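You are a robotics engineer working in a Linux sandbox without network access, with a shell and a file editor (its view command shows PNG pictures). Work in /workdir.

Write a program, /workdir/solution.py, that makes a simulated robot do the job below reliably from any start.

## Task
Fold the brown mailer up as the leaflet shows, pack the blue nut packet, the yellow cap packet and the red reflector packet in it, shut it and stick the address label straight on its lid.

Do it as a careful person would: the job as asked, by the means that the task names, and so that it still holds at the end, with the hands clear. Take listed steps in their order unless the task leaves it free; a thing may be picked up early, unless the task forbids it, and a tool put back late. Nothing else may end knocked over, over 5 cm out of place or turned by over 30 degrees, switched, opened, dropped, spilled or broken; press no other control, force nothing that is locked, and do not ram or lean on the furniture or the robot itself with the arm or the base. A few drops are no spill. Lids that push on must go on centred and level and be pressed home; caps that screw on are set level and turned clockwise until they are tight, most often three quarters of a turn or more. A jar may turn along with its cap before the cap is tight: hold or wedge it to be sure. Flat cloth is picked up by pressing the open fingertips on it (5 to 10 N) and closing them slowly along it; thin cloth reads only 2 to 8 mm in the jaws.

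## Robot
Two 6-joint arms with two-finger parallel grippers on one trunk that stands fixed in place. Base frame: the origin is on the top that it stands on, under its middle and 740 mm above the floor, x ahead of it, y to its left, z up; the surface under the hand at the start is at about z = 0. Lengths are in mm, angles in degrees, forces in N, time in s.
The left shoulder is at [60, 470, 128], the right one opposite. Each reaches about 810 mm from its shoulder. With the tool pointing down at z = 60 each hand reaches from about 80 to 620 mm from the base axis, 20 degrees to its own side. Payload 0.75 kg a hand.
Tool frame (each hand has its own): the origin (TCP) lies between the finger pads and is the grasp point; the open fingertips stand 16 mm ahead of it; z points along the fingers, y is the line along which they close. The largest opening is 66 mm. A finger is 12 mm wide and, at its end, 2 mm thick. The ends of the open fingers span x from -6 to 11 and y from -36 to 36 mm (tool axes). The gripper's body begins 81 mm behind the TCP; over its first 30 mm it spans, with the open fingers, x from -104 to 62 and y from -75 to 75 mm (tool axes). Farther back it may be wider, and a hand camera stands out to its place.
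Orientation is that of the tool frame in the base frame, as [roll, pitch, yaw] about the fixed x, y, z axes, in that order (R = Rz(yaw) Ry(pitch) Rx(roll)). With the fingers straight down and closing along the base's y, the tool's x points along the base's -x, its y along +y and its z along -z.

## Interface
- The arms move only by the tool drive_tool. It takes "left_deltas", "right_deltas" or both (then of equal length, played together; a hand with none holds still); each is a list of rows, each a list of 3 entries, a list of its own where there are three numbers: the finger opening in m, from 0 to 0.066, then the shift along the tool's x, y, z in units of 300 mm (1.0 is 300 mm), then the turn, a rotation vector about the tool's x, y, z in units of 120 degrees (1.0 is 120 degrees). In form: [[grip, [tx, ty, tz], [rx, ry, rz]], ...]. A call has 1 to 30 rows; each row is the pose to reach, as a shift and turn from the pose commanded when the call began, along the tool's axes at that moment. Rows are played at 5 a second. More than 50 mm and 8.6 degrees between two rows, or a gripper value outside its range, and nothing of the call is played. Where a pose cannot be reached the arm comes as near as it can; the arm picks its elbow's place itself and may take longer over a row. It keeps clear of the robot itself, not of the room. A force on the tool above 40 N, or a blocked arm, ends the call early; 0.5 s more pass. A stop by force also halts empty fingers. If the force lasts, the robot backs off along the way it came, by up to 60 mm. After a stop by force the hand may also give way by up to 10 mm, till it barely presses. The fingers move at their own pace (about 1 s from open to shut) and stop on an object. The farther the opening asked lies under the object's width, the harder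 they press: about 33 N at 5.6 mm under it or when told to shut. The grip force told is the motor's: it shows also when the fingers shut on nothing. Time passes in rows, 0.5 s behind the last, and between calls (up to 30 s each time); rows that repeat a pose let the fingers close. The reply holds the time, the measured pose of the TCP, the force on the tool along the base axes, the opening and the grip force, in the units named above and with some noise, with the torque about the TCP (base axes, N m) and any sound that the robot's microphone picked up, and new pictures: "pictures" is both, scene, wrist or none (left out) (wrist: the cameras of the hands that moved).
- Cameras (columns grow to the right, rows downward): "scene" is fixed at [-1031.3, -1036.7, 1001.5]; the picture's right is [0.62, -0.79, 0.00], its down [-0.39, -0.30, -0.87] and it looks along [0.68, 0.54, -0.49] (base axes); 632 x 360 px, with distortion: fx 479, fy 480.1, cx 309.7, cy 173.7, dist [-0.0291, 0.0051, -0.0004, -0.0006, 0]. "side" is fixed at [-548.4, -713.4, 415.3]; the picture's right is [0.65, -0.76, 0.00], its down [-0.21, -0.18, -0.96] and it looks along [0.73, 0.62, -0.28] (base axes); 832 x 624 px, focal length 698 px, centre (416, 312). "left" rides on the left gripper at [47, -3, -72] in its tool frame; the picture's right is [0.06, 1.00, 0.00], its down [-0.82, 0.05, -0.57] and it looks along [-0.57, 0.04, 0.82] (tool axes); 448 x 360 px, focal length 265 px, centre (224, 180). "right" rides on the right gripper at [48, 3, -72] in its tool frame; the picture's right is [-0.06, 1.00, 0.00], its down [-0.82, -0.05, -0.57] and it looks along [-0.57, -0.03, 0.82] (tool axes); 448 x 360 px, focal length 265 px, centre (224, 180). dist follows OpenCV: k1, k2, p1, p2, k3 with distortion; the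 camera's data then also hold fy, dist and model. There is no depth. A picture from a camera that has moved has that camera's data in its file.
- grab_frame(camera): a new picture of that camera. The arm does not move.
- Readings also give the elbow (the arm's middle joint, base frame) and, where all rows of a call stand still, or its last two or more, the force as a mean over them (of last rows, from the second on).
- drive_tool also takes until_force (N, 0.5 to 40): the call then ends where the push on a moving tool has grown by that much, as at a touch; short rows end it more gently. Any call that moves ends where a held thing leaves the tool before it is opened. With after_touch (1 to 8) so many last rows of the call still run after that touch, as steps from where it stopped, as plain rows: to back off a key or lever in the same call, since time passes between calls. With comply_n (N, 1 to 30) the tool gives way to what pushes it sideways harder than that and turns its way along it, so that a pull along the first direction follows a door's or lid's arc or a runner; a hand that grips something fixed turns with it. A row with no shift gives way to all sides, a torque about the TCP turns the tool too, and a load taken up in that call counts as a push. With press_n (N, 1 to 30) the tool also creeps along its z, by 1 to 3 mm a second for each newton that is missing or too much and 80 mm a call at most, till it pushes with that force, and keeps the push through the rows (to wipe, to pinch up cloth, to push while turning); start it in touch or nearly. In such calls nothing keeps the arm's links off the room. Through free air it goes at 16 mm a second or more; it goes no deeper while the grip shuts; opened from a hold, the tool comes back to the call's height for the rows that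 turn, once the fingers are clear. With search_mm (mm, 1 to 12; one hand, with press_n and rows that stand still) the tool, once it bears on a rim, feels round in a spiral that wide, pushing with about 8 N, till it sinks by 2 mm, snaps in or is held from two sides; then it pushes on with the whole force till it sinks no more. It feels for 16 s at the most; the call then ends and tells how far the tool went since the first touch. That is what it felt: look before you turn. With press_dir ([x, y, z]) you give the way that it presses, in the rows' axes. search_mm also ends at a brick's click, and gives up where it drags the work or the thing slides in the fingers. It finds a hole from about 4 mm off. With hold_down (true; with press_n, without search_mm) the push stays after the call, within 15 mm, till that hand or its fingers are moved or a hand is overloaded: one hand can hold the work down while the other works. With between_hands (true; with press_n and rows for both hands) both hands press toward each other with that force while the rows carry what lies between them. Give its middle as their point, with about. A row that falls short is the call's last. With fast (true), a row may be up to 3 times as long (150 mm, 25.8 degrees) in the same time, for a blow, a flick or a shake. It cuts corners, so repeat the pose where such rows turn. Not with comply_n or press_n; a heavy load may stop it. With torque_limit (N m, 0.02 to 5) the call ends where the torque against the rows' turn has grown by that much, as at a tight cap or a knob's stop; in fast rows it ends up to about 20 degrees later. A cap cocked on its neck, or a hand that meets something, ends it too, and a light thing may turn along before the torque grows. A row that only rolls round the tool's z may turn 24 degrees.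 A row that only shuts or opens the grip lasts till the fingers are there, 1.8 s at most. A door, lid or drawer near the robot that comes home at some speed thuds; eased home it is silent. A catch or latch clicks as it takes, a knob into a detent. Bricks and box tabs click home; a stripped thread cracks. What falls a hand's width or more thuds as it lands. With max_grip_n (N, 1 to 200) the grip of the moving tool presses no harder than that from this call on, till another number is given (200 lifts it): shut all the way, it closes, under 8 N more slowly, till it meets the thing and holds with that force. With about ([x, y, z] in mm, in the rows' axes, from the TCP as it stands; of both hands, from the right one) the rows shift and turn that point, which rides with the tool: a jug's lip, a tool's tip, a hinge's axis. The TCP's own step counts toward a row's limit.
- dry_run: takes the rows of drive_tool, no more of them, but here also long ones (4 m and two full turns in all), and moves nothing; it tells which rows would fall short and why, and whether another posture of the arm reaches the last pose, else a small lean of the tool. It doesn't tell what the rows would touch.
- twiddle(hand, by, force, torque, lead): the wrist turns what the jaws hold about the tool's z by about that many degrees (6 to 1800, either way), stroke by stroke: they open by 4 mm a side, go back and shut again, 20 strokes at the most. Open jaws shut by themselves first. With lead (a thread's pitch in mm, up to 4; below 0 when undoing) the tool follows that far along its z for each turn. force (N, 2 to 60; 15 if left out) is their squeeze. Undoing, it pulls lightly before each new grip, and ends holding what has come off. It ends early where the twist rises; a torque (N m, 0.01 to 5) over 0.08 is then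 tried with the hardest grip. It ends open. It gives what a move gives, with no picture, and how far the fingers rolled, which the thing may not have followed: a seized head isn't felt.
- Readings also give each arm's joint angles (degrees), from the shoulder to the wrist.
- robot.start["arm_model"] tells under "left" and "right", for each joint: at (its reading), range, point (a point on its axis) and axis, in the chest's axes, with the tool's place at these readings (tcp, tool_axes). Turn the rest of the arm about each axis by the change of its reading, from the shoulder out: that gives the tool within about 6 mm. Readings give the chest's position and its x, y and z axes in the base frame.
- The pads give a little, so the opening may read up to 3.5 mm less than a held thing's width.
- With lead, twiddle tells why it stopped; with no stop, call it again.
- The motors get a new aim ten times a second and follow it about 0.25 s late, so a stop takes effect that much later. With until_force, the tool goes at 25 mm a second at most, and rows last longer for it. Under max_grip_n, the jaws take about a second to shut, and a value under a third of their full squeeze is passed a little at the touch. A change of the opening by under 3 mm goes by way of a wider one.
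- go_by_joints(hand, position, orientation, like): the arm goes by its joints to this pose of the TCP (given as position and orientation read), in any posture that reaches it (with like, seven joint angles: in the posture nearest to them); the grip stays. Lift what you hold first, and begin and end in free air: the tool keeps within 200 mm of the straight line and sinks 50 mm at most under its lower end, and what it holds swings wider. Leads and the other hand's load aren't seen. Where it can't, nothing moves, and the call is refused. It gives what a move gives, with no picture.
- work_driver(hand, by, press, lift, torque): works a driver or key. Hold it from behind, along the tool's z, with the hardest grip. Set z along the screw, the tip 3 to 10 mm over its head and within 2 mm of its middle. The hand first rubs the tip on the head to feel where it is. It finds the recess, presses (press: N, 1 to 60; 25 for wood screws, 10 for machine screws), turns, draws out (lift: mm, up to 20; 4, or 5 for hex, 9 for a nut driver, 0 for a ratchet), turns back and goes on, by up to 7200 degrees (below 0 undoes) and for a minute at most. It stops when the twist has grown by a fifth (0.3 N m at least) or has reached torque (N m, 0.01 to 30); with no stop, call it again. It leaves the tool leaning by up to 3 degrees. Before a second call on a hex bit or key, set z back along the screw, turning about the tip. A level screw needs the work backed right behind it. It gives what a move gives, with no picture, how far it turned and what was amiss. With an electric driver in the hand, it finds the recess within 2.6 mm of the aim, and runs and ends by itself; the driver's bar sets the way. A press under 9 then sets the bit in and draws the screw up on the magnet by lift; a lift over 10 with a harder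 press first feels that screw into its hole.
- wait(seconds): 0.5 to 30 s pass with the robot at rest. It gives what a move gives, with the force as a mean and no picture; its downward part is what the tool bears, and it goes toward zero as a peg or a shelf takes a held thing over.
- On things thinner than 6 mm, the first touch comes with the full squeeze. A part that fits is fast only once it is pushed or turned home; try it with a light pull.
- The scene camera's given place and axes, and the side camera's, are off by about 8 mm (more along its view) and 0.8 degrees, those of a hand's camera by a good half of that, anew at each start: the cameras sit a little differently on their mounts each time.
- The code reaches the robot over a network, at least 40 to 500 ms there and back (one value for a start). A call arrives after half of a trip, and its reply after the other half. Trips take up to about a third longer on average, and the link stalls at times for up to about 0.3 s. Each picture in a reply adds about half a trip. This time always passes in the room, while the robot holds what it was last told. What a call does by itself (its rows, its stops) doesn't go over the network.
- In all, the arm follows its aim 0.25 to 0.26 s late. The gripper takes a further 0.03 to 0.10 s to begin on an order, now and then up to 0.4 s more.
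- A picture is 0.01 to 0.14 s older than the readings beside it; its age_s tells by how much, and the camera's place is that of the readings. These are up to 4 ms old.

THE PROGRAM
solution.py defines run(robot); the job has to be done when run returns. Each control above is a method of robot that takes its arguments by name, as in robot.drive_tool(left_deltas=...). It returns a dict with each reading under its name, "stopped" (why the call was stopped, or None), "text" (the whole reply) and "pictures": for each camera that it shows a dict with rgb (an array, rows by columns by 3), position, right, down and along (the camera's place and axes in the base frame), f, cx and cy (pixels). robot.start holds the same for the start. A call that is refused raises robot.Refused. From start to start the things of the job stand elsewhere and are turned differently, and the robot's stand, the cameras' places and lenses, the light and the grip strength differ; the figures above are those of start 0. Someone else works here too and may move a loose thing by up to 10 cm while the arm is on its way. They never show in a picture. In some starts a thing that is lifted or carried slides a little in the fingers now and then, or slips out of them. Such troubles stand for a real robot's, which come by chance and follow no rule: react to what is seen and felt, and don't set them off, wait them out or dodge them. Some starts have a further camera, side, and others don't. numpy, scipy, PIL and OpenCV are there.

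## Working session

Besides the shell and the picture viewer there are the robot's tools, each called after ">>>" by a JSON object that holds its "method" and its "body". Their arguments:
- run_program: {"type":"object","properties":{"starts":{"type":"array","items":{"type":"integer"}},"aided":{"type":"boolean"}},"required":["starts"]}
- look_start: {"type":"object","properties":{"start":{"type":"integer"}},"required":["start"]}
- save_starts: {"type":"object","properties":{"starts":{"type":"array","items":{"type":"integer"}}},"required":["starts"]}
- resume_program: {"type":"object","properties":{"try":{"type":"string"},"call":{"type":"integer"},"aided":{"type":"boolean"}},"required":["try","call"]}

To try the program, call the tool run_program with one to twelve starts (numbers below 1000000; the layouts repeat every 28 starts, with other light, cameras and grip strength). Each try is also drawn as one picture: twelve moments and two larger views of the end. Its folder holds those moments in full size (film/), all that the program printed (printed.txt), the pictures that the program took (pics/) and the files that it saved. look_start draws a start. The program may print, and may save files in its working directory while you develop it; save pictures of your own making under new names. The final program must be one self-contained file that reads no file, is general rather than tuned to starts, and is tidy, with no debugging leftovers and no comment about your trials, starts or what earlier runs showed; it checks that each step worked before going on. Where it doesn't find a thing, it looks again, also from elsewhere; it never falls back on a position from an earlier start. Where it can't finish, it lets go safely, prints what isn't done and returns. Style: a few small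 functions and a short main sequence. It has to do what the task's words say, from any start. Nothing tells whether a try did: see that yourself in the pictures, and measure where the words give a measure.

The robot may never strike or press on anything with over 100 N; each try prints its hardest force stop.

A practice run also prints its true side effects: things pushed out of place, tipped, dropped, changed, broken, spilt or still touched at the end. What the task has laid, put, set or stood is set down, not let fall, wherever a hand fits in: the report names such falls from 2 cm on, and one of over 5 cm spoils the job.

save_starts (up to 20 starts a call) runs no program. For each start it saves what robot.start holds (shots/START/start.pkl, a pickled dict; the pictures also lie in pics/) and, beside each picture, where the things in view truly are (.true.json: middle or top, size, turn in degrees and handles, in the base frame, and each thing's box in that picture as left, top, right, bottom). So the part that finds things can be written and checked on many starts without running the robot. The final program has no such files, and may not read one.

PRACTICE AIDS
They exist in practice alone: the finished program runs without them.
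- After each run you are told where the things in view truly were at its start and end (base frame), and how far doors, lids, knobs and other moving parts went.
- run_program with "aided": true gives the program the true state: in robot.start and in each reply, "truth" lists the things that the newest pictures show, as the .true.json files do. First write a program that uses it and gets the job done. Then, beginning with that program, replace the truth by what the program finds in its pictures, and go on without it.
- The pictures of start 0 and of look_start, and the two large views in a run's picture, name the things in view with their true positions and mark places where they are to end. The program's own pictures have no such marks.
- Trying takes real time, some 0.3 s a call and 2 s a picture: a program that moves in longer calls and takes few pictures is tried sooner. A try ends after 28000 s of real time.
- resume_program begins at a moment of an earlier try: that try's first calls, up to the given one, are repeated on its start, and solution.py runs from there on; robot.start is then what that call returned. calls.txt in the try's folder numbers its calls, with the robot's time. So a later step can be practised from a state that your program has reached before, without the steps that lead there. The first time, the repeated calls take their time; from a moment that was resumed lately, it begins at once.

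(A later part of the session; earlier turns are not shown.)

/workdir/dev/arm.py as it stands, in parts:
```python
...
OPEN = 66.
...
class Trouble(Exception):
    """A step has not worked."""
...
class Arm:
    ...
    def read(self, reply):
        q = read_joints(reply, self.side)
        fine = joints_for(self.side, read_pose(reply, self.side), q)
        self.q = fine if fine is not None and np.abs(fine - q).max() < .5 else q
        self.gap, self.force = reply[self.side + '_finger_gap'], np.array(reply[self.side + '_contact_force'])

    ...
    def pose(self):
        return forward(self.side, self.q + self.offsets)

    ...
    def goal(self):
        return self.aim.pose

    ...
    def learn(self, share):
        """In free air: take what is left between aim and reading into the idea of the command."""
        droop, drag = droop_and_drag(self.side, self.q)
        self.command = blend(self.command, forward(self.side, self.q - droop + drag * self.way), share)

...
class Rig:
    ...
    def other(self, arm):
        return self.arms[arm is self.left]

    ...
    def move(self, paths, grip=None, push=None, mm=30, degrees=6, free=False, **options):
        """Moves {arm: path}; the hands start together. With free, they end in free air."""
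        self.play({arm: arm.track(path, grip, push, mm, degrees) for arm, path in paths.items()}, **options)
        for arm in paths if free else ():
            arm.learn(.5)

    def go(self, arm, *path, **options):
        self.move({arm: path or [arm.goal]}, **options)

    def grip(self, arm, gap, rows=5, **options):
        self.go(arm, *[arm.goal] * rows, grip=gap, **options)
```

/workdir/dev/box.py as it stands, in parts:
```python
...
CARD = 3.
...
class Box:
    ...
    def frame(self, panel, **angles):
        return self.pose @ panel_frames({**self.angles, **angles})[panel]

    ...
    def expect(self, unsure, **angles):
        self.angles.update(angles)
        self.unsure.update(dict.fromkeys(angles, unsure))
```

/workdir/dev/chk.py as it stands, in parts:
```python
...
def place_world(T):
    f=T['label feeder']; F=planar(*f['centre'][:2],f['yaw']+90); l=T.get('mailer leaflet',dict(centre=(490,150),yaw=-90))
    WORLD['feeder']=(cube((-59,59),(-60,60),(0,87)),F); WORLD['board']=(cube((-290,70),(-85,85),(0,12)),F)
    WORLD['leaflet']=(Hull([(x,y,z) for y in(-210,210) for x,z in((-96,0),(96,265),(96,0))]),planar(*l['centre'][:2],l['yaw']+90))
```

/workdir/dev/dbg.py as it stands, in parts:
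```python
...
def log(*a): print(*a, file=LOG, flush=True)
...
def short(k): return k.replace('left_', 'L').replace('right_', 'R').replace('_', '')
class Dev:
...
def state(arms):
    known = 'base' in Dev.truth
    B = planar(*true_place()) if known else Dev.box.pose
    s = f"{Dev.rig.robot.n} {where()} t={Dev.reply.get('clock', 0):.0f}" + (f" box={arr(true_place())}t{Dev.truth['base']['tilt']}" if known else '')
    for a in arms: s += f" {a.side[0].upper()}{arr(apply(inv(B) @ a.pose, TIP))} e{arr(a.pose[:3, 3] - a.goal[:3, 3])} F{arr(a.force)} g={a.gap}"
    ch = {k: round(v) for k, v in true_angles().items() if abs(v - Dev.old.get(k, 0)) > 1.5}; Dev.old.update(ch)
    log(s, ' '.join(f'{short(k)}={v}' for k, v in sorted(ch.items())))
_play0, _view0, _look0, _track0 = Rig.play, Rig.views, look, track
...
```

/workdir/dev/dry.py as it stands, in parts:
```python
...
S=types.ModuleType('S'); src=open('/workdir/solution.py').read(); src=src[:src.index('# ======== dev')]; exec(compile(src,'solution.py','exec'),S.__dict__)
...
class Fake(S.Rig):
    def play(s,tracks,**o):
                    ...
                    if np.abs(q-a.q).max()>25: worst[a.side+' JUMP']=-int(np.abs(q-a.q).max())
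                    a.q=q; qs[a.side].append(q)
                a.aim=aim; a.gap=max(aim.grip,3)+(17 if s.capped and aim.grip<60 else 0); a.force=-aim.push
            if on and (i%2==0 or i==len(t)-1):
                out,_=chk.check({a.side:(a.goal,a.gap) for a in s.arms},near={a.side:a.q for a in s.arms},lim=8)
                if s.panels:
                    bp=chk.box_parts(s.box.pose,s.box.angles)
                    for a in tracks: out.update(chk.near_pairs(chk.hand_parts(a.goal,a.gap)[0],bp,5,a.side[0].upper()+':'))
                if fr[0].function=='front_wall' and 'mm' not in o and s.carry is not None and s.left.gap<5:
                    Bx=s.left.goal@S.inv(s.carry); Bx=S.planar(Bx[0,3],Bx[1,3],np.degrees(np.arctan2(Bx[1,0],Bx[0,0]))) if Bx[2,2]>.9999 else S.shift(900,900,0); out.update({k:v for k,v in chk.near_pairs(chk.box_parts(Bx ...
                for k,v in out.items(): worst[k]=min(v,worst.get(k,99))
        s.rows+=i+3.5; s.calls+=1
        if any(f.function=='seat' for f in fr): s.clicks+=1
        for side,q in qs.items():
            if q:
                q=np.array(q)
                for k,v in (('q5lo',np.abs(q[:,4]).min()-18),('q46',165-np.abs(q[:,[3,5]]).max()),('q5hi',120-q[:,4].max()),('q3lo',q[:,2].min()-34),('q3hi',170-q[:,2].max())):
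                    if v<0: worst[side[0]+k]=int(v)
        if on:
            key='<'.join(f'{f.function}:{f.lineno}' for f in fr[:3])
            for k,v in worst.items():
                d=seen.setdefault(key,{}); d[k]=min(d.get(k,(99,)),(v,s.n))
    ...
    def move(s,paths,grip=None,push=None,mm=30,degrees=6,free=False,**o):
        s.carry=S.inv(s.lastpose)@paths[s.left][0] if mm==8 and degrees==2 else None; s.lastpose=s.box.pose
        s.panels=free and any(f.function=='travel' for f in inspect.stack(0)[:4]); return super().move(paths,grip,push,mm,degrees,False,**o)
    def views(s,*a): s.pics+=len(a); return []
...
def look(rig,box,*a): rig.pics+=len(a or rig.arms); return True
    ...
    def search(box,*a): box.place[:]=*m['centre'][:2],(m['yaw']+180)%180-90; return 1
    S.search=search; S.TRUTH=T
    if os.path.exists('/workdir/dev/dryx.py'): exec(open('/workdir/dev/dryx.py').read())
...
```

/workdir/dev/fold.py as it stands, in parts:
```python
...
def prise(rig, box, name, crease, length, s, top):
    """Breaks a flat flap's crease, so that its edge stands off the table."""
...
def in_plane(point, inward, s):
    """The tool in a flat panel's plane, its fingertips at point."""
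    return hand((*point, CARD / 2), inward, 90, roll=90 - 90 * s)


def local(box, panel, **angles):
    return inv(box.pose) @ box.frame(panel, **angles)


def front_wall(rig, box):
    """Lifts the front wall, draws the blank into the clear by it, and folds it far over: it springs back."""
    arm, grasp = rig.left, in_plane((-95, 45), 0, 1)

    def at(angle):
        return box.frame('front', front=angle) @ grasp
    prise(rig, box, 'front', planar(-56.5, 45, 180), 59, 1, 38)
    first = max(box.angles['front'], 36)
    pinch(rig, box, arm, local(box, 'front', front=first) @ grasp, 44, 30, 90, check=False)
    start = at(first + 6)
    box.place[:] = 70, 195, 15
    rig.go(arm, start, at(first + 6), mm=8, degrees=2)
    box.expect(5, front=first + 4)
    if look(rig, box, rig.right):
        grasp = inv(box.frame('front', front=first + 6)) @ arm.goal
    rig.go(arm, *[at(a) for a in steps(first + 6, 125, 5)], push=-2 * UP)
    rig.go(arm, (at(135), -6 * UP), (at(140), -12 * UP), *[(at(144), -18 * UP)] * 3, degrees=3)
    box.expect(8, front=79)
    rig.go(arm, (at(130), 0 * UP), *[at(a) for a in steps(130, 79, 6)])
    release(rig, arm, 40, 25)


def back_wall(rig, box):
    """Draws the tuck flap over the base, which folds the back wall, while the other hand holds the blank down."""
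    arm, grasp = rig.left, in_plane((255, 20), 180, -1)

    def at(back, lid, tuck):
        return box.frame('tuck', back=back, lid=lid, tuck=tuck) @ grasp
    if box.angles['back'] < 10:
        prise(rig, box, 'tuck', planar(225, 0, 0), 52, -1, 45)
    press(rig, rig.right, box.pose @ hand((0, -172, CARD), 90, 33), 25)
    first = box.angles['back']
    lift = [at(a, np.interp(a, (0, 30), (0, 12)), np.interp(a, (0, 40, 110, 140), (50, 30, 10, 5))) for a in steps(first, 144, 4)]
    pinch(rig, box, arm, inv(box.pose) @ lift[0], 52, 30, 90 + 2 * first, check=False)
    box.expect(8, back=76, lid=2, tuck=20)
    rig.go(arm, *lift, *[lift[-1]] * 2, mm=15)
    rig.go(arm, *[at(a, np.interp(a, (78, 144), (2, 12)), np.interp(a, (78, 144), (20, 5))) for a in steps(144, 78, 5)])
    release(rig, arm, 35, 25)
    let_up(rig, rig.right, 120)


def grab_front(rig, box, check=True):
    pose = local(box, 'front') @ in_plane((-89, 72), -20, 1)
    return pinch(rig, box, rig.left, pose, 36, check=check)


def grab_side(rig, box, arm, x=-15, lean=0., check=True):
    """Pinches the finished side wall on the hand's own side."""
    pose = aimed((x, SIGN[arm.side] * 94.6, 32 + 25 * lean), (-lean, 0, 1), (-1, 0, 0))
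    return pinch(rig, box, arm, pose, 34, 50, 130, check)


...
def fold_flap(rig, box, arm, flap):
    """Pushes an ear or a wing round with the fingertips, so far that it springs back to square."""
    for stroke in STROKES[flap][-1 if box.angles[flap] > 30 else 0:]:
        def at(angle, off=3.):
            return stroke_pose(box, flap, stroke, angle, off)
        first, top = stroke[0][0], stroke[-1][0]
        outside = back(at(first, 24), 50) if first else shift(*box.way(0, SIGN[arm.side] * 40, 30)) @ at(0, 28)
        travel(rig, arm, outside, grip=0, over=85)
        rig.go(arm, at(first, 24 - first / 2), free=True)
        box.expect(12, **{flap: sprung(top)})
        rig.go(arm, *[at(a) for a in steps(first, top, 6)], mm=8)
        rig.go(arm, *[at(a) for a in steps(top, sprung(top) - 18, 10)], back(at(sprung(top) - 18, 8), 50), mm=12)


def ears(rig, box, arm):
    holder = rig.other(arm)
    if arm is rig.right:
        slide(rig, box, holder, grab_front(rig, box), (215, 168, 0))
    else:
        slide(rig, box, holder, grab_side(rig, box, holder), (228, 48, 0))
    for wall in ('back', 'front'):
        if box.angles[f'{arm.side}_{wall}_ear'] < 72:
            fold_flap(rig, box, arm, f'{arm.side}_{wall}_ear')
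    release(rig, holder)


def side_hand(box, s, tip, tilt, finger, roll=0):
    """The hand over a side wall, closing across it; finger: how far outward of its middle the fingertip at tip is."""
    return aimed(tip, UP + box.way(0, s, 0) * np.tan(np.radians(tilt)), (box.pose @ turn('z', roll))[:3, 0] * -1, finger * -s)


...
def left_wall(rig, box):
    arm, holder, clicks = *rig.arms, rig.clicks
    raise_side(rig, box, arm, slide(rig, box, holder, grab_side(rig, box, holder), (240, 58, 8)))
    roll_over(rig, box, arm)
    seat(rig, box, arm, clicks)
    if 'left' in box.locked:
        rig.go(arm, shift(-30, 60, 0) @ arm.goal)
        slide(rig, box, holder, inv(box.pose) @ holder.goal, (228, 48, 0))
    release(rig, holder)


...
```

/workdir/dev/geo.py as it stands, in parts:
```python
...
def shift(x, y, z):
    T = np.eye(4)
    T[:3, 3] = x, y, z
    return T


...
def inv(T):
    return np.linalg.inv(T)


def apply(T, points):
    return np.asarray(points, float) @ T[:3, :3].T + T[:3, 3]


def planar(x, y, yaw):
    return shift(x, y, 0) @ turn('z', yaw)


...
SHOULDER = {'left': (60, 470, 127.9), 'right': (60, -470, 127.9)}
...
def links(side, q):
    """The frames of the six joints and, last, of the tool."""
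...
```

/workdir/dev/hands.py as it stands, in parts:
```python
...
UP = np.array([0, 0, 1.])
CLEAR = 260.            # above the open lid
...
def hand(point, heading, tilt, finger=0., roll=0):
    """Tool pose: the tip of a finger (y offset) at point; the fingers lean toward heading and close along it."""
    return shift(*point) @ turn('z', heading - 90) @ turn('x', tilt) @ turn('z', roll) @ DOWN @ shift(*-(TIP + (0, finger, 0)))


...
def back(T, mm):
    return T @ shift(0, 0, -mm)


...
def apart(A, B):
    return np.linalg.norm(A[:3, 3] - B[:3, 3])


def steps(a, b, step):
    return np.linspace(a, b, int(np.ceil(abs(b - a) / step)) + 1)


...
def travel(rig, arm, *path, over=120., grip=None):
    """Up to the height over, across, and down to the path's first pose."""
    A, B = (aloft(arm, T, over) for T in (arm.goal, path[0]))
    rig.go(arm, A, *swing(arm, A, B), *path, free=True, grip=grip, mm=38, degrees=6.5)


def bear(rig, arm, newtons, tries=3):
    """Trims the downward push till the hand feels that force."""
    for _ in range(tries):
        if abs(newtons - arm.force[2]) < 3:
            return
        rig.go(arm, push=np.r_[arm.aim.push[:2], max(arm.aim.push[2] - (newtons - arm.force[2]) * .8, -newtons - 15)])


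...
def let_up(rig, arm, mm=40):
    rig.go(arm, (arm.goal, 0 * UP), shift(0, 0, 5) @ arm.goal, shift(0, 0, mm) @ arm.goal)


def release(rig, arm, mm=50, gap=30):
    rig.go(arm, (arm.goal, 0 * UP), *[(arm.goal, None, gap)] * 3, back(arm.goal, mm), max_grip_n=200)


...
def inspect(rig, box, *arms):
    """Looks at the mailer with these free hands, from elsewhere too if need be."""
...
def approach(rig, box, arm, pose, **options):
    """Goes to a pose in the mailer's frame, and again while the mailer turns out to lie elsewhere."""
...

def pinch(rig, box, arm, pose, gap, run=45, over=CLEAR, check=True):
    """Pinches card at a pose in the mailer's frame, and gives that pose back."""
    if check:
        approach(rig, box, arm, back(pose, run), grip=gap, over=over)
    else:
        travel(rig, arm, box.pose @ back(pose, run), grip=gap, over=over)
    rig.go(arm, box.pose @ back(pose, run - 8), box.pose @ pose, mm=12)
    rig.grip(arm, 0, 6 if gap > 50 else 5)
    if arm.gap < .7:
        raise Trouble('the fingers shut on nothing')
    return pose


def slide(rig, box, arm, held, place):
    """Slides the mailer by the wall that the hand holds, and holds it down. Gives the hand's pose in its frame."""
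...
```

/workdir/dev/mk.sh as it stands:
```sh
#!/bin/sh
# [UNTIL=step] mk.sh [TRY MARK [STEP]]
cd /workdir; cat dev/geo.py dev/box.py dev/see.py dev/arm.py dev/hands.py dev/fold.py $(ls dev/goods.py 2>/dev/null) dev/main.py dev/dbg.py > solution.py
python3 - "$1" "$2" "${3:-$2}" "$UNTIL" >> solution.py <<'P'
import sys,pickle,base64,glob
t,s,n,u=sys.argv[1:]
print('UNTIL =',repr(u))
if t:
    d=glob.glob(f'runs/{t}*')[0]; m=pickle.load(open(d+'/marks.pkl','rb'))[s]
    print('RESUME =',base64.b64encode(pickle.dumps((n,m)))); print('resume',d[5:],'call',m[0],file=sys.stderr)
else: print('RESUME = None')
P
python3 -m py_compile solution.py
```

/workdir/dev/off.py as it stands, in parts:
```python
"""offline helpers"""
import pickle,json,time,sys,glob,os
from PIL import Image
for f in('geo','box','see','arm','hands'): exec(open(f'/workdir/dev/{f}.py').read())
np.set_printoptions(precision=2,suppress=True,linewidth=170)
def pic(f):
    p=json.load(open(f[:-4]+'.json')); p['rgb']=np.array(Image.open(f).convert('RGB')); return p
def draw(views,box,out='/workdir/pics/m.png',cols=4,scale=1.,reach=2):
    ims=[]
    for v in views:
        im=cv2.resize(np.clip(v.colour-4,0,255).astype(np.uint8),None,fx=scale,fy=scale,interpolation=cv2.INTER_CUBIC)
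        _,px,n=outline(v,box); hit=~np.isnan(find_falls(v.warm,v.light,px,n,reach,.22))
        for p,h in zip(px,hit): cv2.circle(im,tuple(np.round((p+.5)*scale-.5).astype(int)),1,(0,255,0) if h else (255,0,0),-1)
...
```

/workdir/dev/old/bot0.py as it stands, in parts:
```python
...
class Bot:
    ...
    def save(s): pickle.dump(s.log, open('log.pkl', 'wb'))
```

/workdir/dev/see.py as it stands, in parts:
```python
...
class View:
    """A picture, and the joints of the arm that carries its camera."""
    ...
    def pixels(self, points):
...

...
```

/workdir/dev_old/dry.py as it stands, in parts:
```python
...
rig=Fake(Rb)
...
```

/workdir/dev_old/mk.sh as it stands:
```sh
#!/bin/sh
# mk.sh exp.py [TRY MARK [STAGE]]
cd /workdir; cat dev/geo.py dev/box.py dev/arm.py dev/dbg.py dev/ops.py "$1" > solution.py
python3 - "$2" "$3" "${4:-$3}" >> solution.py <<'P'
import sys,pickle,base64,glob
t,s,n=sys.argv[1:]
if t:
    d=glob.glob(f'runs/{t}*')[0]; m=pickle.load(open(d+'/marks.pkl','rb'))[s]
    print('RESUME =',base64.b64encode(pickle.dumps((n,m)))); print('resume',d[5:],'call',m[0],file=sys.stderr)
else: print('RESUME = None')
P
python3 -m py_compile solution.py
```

```bash
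cd /workdir; python3 - <<'E'
s=open('dev/fold.py').read()
a=s.index("def front_wall("); b=s.index("def back_wall(")
s=s[:a]+'''def drag(rig, box, place):
    """Presses the open fingertips on the flat blank, and draws it to a place."""
    arm, spot = rig.left, hand((30, 0, CARD), 180, 0)
    for _ in range(4):
        if np.all(np.abs(box.place - place) < (9, 7, 3)):
            return
        approach(rig, box, arm, shift(0, 0, 40) @ spot, grip=OPEN, over=0)
        rig.go(arm, box.pose @ shift(0, 0, 7) @ spot, mm=12, free=True)
        rig.go(arm, box.pose @ spot, (box.pose @ spot, -9 * UP), mm=4)
        bear(rig, arm, 12)
        pull = np.clip(np.r_[(place - box.place)[:2], 0] / 4, -4, 4)
        box.place[:] = place
        rig.go(arm, *[(box.pose @ spot, arm.aim.push + pull)] * 2, mm=7, degrees=2)
        let_up(rig, arm, 60)
        if not look(rig, box):
            inspect(rig, box)
    raise Trouble('the blank would not slide')


def front_wall(rig, box):
    """Lifts the front wall where its ears pass the robot's post, and folds it far over: it springs back."""
    arm, grasp = rig.left, in_plane((-95, 45), 0, 1)

    def at(angle):
        return box.frame('front', front=angle) @ grasp
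    drag(rig, box, (88, 216, 2))
    prise(rig, box, 'front', planar(-56.5, 45, 180), 59, 1, 38)
    first = max(box.angles['front'], 36)
    pinch(rig, box, arm, local(box, 'front', front=first) @ grasp, 44, 30, 90, check=False, side=(-28, 0, 3))
    box.expect(15, front=55)
    rig.go(arm, *[at(a) for a in steps(first, 125, 5)], push=-2 * UP)
    rig.go(arm, (at(135), -6 * UP), (at(140), -12 * UP), *[(at(144), -18 * UP)] * 3, degrees=3)
    box.expect(8, front=78)
    rig.go(arm, (at(130), 0 * UP), *[at(a) for a in steps(130, 79, 6)])
    box.place[:] = 76, 200, 14
    rig.go(arm, at(79), mm=8, degrees=2)
    release(rig, arm, 40, 25)


'''+s[b:]
s=s.replace("pinch(rig, box, arm, inv(box.pose) @ lift[0], 52, 30, 90 + 2 * first, check=False)","pinch(rig, box, arm, inv(box.pose) @ lift[0], 52, 30, 90 + 2 * first, check=False, side=None if first > 10 else (20, 0, 5))")
open('dev/fold.py','w').write(s)
s=open('dev/hands.py').read()
a=s.index("def pinch("); b=s.index("    rig.grip(arm, 0, 6 if gap")
s=s[:a]+'''def pinch(rig, box, arm, pose, gap, run=45, over=CLEAR, check=True, side=None):
    """Pinches card at a pose in the mailer's frame, coming along the fingers or from the side. Gives the pose back."""
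    outside = back(pose, run) if side is None else shift(0, 0, 15) @ shift(*side) @ pose
    if check:
        approach(rig, box, arm, outside, grip=gap, over=over)
    else:
        travel(rig, arm, box.pose @ outside, grip=gap, over=over)
    rig.go(arm, box.pose @ (back(pose, run - 8) if side is None else shift(*side) @ pose), box.pose @ pose, mm=12)
'''+s[b:]
open('dev/hands.py','w').write(s)
s=open('dev/arm.py').read()
s=s.replace("""        for arm in paths if free else ():
            arm.learn(.5)""","""        for arm in paths if free else ():
            if np.linalg.norm(arm.pose[:3, 3] - arm.goal[:3, 3]) > 18:
                raise Trouble(f'the {arm.side} hand falls short of {arm.goal[:3, 3].round()}')
            arm.learn(.5)""")
open('dev/arm.py','w').write(s)
s=open('dev/dbg.py').read()
s=s.replace("    log(s, ' '.join(f'{short(k)}={v}'","    if any(apart(a.pose, a.goal) > 12 for a in arms): log('TEXT', Dev.reply['text'][:300].replace('\\n', ' | '))\n    log(s, ' '.join(f'{short(k)}={v}'")
open('dev/dbg.py','w').write(s)
s=open('dev/dry.py').read()
a=s.index("                if fr[0].function=='front_wall'"); b=s.index("                for k,v in out.items(): worst")
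s=s[:a]+s[b:]
s=s.replace("        s.carry=S.inv(s.lastpose)@paths[s.left][0] if mm==8 and degrees==2 else None; s.lastpose=s.box.pose\n","")
s=s.replace("('q3hi',170-q[:,2].max()))","('q3hi',170-q[:,2].max()),('own',min(np.hypot(*(S.links(side,k)[4][:2,3]-S.SHOULDER[side][:2])) for k in q)-200))")
open('dev/dry.py','w').write(s)
E
sh dev/mk.sh; UNTIL='right ears' python3 dev/dry.py all drag front_wall back_wall; python3 dev/dry.py 5,12 ears right_wall left_wall wing tuck shut
```

```text
3 TROUBLE the left hand cannot reach [147. 175.  59.] ['drag:881', 'approach:760', 'travel:690', 'swing:675']
13 TROUBLE the left hand cannot reach [145. 198.  59.] ['drag:881', 'approach:760', 'travel:690', 'swing:675']
15 TROUBLE the left hand cannot reach [ 93. 223.  59.] ['drag:881', 'approach:760', 'travel:690', 'swing:675']
18 TROUBLE the left hand cannot reach [123. 176.  59.] ['drag:881', 'approach:760', 'travel:690', 'swing:675']
travel:690<approach:760<drag:881 lq46=-7@0 lown=-15@17
drag:882<front_wall:900 lq46=-7@0
drag:883<front_wall:900 lq46=-7@0
bear:698<drag:884<front_wall:900 lq46=-7@0
drag:887<front_wall:900 lq46=-9@9 left UNREACH=0@9 L:UNREACH=0@9 left JUMP=-348@20
let_up:710<drag:888<front_wall:900 lq46=-3@0
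travel:690<approach:760<prise:856 lq46=-3@0 lown=-14@0
lever:832<prise:858<front_wall:901 L:f-/table=-1@0
bear:698<lever:833<prise:858 L:f-/table=-1@0 L:f+/table=0@0
lever:835<prise:858<front_wall:901 L:f-/table=-1@0
lever:832<prise:858<back_wall:921 L:f+/table=0@0
lever:835<prise:858<back_wall:921 L:f+/table=0@0
travel:690<pinch:774<back_wall:925 L:rail/leaflet=-18@12 L:f+/leaflet=3@12 L:motor/leaflet=9@12
pinch:775<back_wall:925 L:rail/leaflet=-22@12 L:f+/leaflet=-1@12 L:motor/leaflet=5@12
pinch:776<back_wall:925 L:rail/leaflet=-13@12
back_wall:927 L:rail/leaflet=-13@12
calls 74 sim s 226 pics 27
travel:690<approach:760<pinch:772 lown=-14@5 L:cam/tuck=4@5
pinch:775<grab_front:935<ears:988 lown=-3@5
pinch:776<grab_front:935<ears:988 lown=-1@5
slide:786<ears:988 lown=-41@5
slide:787<ears:988 lown=-33@5
travel:690<fold_flap:978<ears:993 R:cam/feeder=-9@5
fold_flap:979<ears:993 R:cam/feeder=4@5 R:rail/block=7@5
release:714<ears:994 lown=-52@5
travel:690<raise_side:1022<right_wall:1078 R:rail/feeder=6@5
raise_side:1023<right_wall:1078 R:rail/feeder=6@5
raise_side:1025<right_wall:1078 R:rail/feeder=8@5
roll_over:1043<right_wall:1080 rq3lo=-4@5
roll_over:1044<right_wall:1080 rq3lo=-3@5
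travel:690<pinch:774<grab_front:935 lown=-50@5
pinch:775<grab_front:935<right_wall:1083 lown=-47@5
pinch:776<grab_front:935<right_wall:1083 lown=-33@5
right_wall:1084 lown=-33@5
release:714<right_wall:1086 lown=-24@5
travel:690<watch:743<slide:785 lown=-5@5
travel:690<raise_side:1022<left_wall:1091 lown=-45@5
raise_side:1023<left_wall:1091 lown=-40@5
raise_side:1025<left_wall:1091 lown=-19@5
raise_side:1028<left_wall:1091 lown=-9@5
fold_flap:981<wing:1116 LR:bracket/rail=14@5
fold_flap:982<wing:1116 LR:bracket/rail=14@5
wing:1117 lown=-18@5
tuck:1134 LR:bracket/rail=10@5
calls 259 sim s 700 pics 64
```

```bash
cd /workdir; cat > dev/t.py <<'E'
exec(open('/workdir/dev/off.py').read())
ims=[]
for n,cam in((12,'side'),(10,'side'),(12,'left'),(14,'side')):
    S=pickle.load(open(f'shots/{n}/start.pkl','rb'))
    if cam not in S['pictures']: cam='scene'
    v=View(S['pictures'][cam]); T={t['name']:t for f in glob.glob(f'/workdir/shots/{n}/pics/*.true.json') for t in json.load(open(f))['things']}; l=T['mailer leaflet']
    L=planar(*l['centre'][:2],l['yaw']+90); im=S['pictures'][cam]['rgb'].copy()
    for y in(-210,210):
        cv2.polylines(im,[v.pixels(apply(L,[(-96,y,0),(96,y,0),(96,y,265),(-96,y,265)])).astype(np.int32)],True,(255,0,0))
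    c=v.pixels(apply(L,[(0,0,100)]))[0].astype(int) if cam!='left' else (224,180)
    x0,y0=max(c[0]-224,0),max(c[1]-180,0); t=np.zeros((360,448,3),np.uint8); k=im[y0:y0+360,x0:x0+448]; t[:k.shape[0],:k.shape[1]]=k; ims.append(t)
Image.fromarray(cv2.resize(np.vstack([np.hstack(ims[:2]),np.hstack(ims[2:])]),None,fx=1.4,fy=1.4)).save('pics/m.png')
E
python3 dev/t.py
```

```text
(no output)
```

View /workdir/pics/m.png

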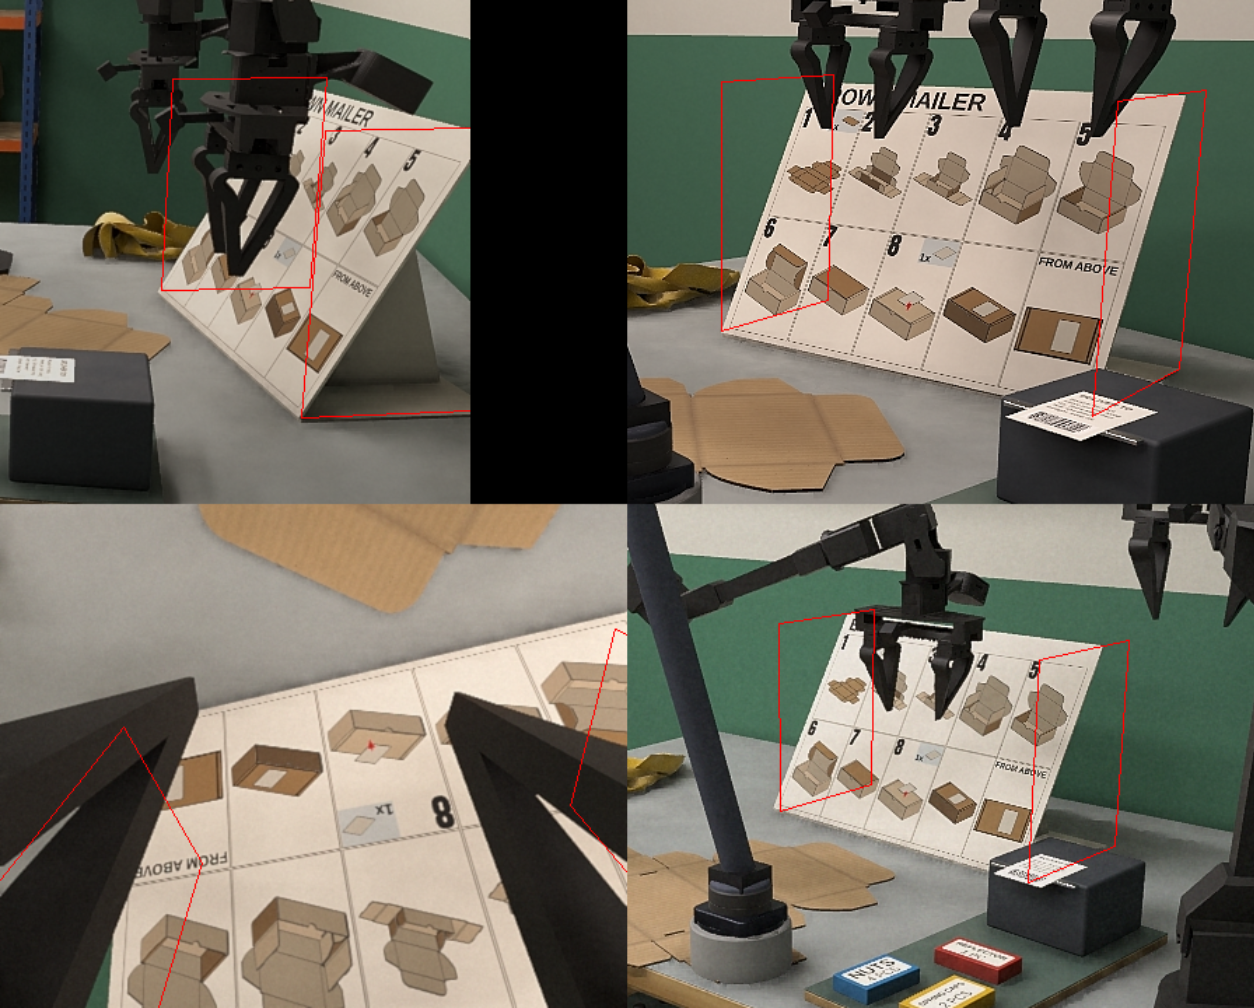

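```bash
cd /workdir; sed -i 's/for x,z in((-96,0),(96,265),(96,0))/for x,z in((-96,0),(57,265),(96,0))/' dev/chk.py
python3 - <<'E'
s=open('dev/fold.py').read()
s=s.replace("hand((30, 0, CARD), 180, 0)","hand((30, 0, CARD), 125, 0)")
s=s.replace("box.place[:] = 76, 200, 14","box.place[:] = 54, 210, 6")
s=s.replace("in_plane((255, 20), 180, -1)","in_plane((252, -10), 180, -1)").replace("(50, 30, 10, 5)","(56, 30, 10, 5)")
s=s.replace("hand((0, -172, CARD), 90, 33), 25)","hand((25, -172, CARD), 120, 33), 25)")
open('dev/fold.py','w').write(s)
E
sh dev/mk.sh; UNTIL='right wall' python3 dev/dry.py 10,12,14,2,9,20,11 drag front_wall back_wall grab_front;  python3 dev/dry.py 10,12,14,2,3 wing tuck shut ears right_wall left_wall | grep leaf
```

```text
travel:690<approach:760<drag:881 lown=-14@12
lever:832<prise:858<front_wall:901 L:f-/table=-1@2
bear:698<lever:833<prise:858 L:f-/table=-1@2 L:f+/table=0@2
lever:835<prise:858<front_wall:901 L:f-/table=-1@2
travel:690<approach:760<prise:856 lown=-14@2
lever:832<prise:858<back_wall:921 L:f+/table=0@2
lever:835<prise:858<back_wall:921 L:f+/table=0@2
travel:690<pinch:774<back_wall:925 L:rail/leaflet=3@12
pinch:775<back_wall:925 L:rail/leaflet=-1@12
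travel:690<approach:760<pinch:772 lown=-21@2
pinch:775<grab_front:935<ears:988 lown=-21@2
pinch:776<grab_front:935<ears:988 lown=-19@2
calls 96 sim s 275 pics 32
travel:690<fold_flap:978<ears:993 R:rail/feeder=-2@10 R:motor/feeder=9@10 R:cam/feeder=-18@10 R:f-/feeder=0@10 L:rail/leaflet=10@12
fold_flap:979<ears:993 R:rail/feeder=3@10 R:motor/feeder=3@10 R:cam/feeder=-13@10 R:rail/block=7@2 L:rail/leaflet=7@12
raise_side:1021<right_wall:1078 L:rail/leaflet=10@10
travel:690<raise_side:1022<right_wall:1078 L:rail/leaflet=10@10 R:rail/feeder=6@2 R:f+/feeder=2@10
```

```bash
cd /workdir; python3 - <<'E'
s=open('dev/fold.py').read()
s=s.replace("box.place[:] = 54, 210, 6","box.place[:] = 47, 211, 5")
a=s.index("def ears("); b=s.index("def side_hand(")
s=s[:a]+'''def ears(rig, box, arm):
    holder = rig.other(arm)
    if arm is rig.right:
        held = slide(rig, box, holder, grab_front(rig, box), (212, 194, 0))
    else:
        held = slide(rig, box, holder, grab_side(rig, box, holder), (222, 48, 0))
    for wall in ('back', 'front'):
        if box.angles[f'{arm.side}_{wall}_ear'] < 72:
            fold_flap(rig, box, arm, f'{arm.side}_{wall}_ear')
    if arm is rig.right:
        slide(rig, box, holder, held, (213, 170, 0))
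    release(rig, holder)


'''+s[b:]
open('dev/fold.py','w').write(s)
E
sh dev/mk.sh; python3 dev/dry.py 10,12,14,2,9 | grep -v "lown=-[0-9]*@[0-9]*$" | grep -v lever
```

```text
travel:690<survey:812 lown=-147@14 rq3lo=0@14
pinch:775<back_wall:925 L:rail/leaflet=6@12
travel:690<approach:760<pinch:772 lown=-20@2 L:cam/tuck=4@2
travel:690<fold_flap:978<ears:993 R:rail/feeder=8@10 R:motor/feeder=9@10 R:cam/feeder=-4@10 R:rail/block=8@2
fold_flap:979<ears:993 R:rail/block=5@2
release:714<ears:996 lown=-54@2 R:f+/feeder=8@10
travel:690<raise_side:1024<right_wall:1080 R:rail/feeder=7@2 R:f+/feeder=4@10
raise_side:1025<right_wall:1080 R:rail/feeder=7@2 R:f+/feeder=4@10
raise_side:1027<right_wall:1080 R:rail/feeder=9@2 R:f+/feeder=6@10
roll_over:1045<right_wall:1082 rq3lo=-6@2
roll_over:1046<right_wall:1082 rq3lo=-5@2
pinch:775<grab_side:941<left_wall:1093 R:f+/feeder=6@10
raise_side:1023<left_wall:1093 R:f+/feeder=8@10
release:714<left_wall:1099 R:f+/feeder=7@10
fold_flap:981<wing:1118 LR:bracket/rail=14@2
fold_flap:982<wing:1118 LR:bracket/rail=14@2
tuck:1136 LR:bracket/rail=10@2
travel:690<pinch:774<back_wall:925 L:rail/leaflet=9@12
calls 261 sim s 705 pics 65
```

```bash
cd /workdir; sed -i 's/shift(\*box.way(0, SIGN\[arm.side\] \* 40, 30)) @ at(0, 28)/shift(*box.way(0, SIGN[arm.side] * 25, 40)) @ at(0, 28)/; s/(212, 194, 0)/(217, 194, 0)/' dev/fold.py; sh dev/mk.sh; sed -i "s/^    S.search=search; S.TRUTH=T/    S.search=search; S.TRUTH=T; S.__dict__['print']=print/" dev/dry.py;  python3 dev/dry.py 10 | grep feeder; python3 dev/dry.py 2,12,18,21,1,9,24 | grep feeder; grep -n "seen = search" -A3 dev/fold.py
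```

```text
travel:690<fold_flap:978<ears:993 R:cam/feeder=8@10
release:714<ears:996 lown=-54@10 R:f+/feeder=8@10
travel:690<raise_side:1024<right_wall:1080 R:rail/feeder=7@10 R:f+/feeder=4@10
raise_side:1025<right_wall:1080 R:rail/feeder=7@10 R:f+/feeder=4@10
raise_side:1027<right_wall:1080 R:rail/feeder=9@10 R:f+/feeder=6@10
pinch:775<grab_side:941<left_wall:1093 R:f+/feeder=6@10
raise_side:1023<left_wall:1093 R:f+/feeder=8@10
travel:690<raise_side:1024<left_wall:1093 R:f+/feeder=8@10 lown=-45@10
raise_side:1025<left_wall:1093 R:f+/feeder=8@10 lown=-40@10
release:714<left_wall:1099 R:f+/feeder=7@10
release:714<ears:996 lown=-54@1 R:f+/feeder=5@18
travel:690<raise_side:1024<right_wall:1080 R:rail/feeder=6@21 R:f+/feeder=1@18
raise_side:1025<right_wall:1080 R:rail/feeder=6@21 R:f+/feeder=1@18
raise_side:1027<right_wall:1080 R:rail/feeder=8@1 R:f+/feeder=3@18
travel:690<raise_side:1024<left_wall:1093 lown=-45@1 R:f+/feeder=6@18
raise_side:1025<left_wall:1093 lown=-40@1 R:f+/feeder=6@18
raise_side:1027<left_wall:1093 lown=-19@1 R:f+/feeder=8@18
pinch:775<grab_side:941<left_wall:1093 R:f+/feeder=3@18
raise_side:1023<left_wall:1093 R:f+/feeder=6@18
release:714<left_wall:1099 R:f+/feeder=5@18
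pinch:775<grab_side:941<wing:1108 R:f+/feeder=6@18
release:714<wing:1120 R:f+/feeder=6@18
pinch:775<grab_side:941<tuck:1130 R:f+/feeder=6@18
release:714<tuck:1137 R:f+/feeder=6@18
12:    seen = search(box, [rig.scene()], 250, 180) > .7
13-    if not seen:
14-        box.place[:] = 150, 100, 0
15-    for arm in rig.arms:
```

```bash
cd /workdir; sed -i 's/(222, 48, 0)/(224, 54, 0)/; s/(228, 48, 0)/(228, 54, 0)/; s/(213, 170, 0)/(213, 173, 0)/; s/(240, 58, 8)/(240, 62, 8)/' dev/fold.py; sh dev/mk.sh; python3 dev/dry.py 18,12 | grep -v "lown=-[0-9]*@[0-9]*$" | grep -v lever
```

```text
travel:690<watch:743<survey:814 lown=-14@12 LR:motor/bracket=15@12
travel:690<approach:760<pinch:772 lown=-20@12 L:cam/tuck=5@12
fold_flap:979<ears:993 R:rail/block=10@12 L:rail/leaflet=9@12
travel:690<raise_side:1024<right_wall:1080 R:rail/feeder=7@18 R:f+/feeder=4@18
raise_side:1025<right_wall:1080 R:rail/feeder=7@18 R:f+/feeder=4@18
raise_side:1027<right_wall:1080 R:rail/feeder=9@18 R:f+/feeder=6@18
roll_over:1045<right_wall:1082 rq3lo=-10@12
roll_over:1046<right_wall:1082 rq3lo=-9@12
let_up:710<seat:1068<right_wall:1087 rq3lo=0@12
pinch:775<grab_side:941<left_wall:1093 R:f+/feeder=9@18
raise_side:1023<left_wall:1093 R:f+/feeder=9@18
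pinch:775<grab_side:941<wing:1108 R:f+/feeder=9@18
fold_flap:981<wing:1118 LR:bracket/rail=14@12
fold_flap:982<wing:1118 LR:bracket/rail=14@12
pinch:775<grab_side:941<tuck:1130 R:f+/feeder=9@18
tuck:1136 LR:bracket/rail=10@12
travel:690<pinch:774<back_wall:925 L:rail/leaflet=9@12
pinch:775<back_wall:925 L:rail/leaflet=6@12
calls 261 sim s 694 pics 65
```

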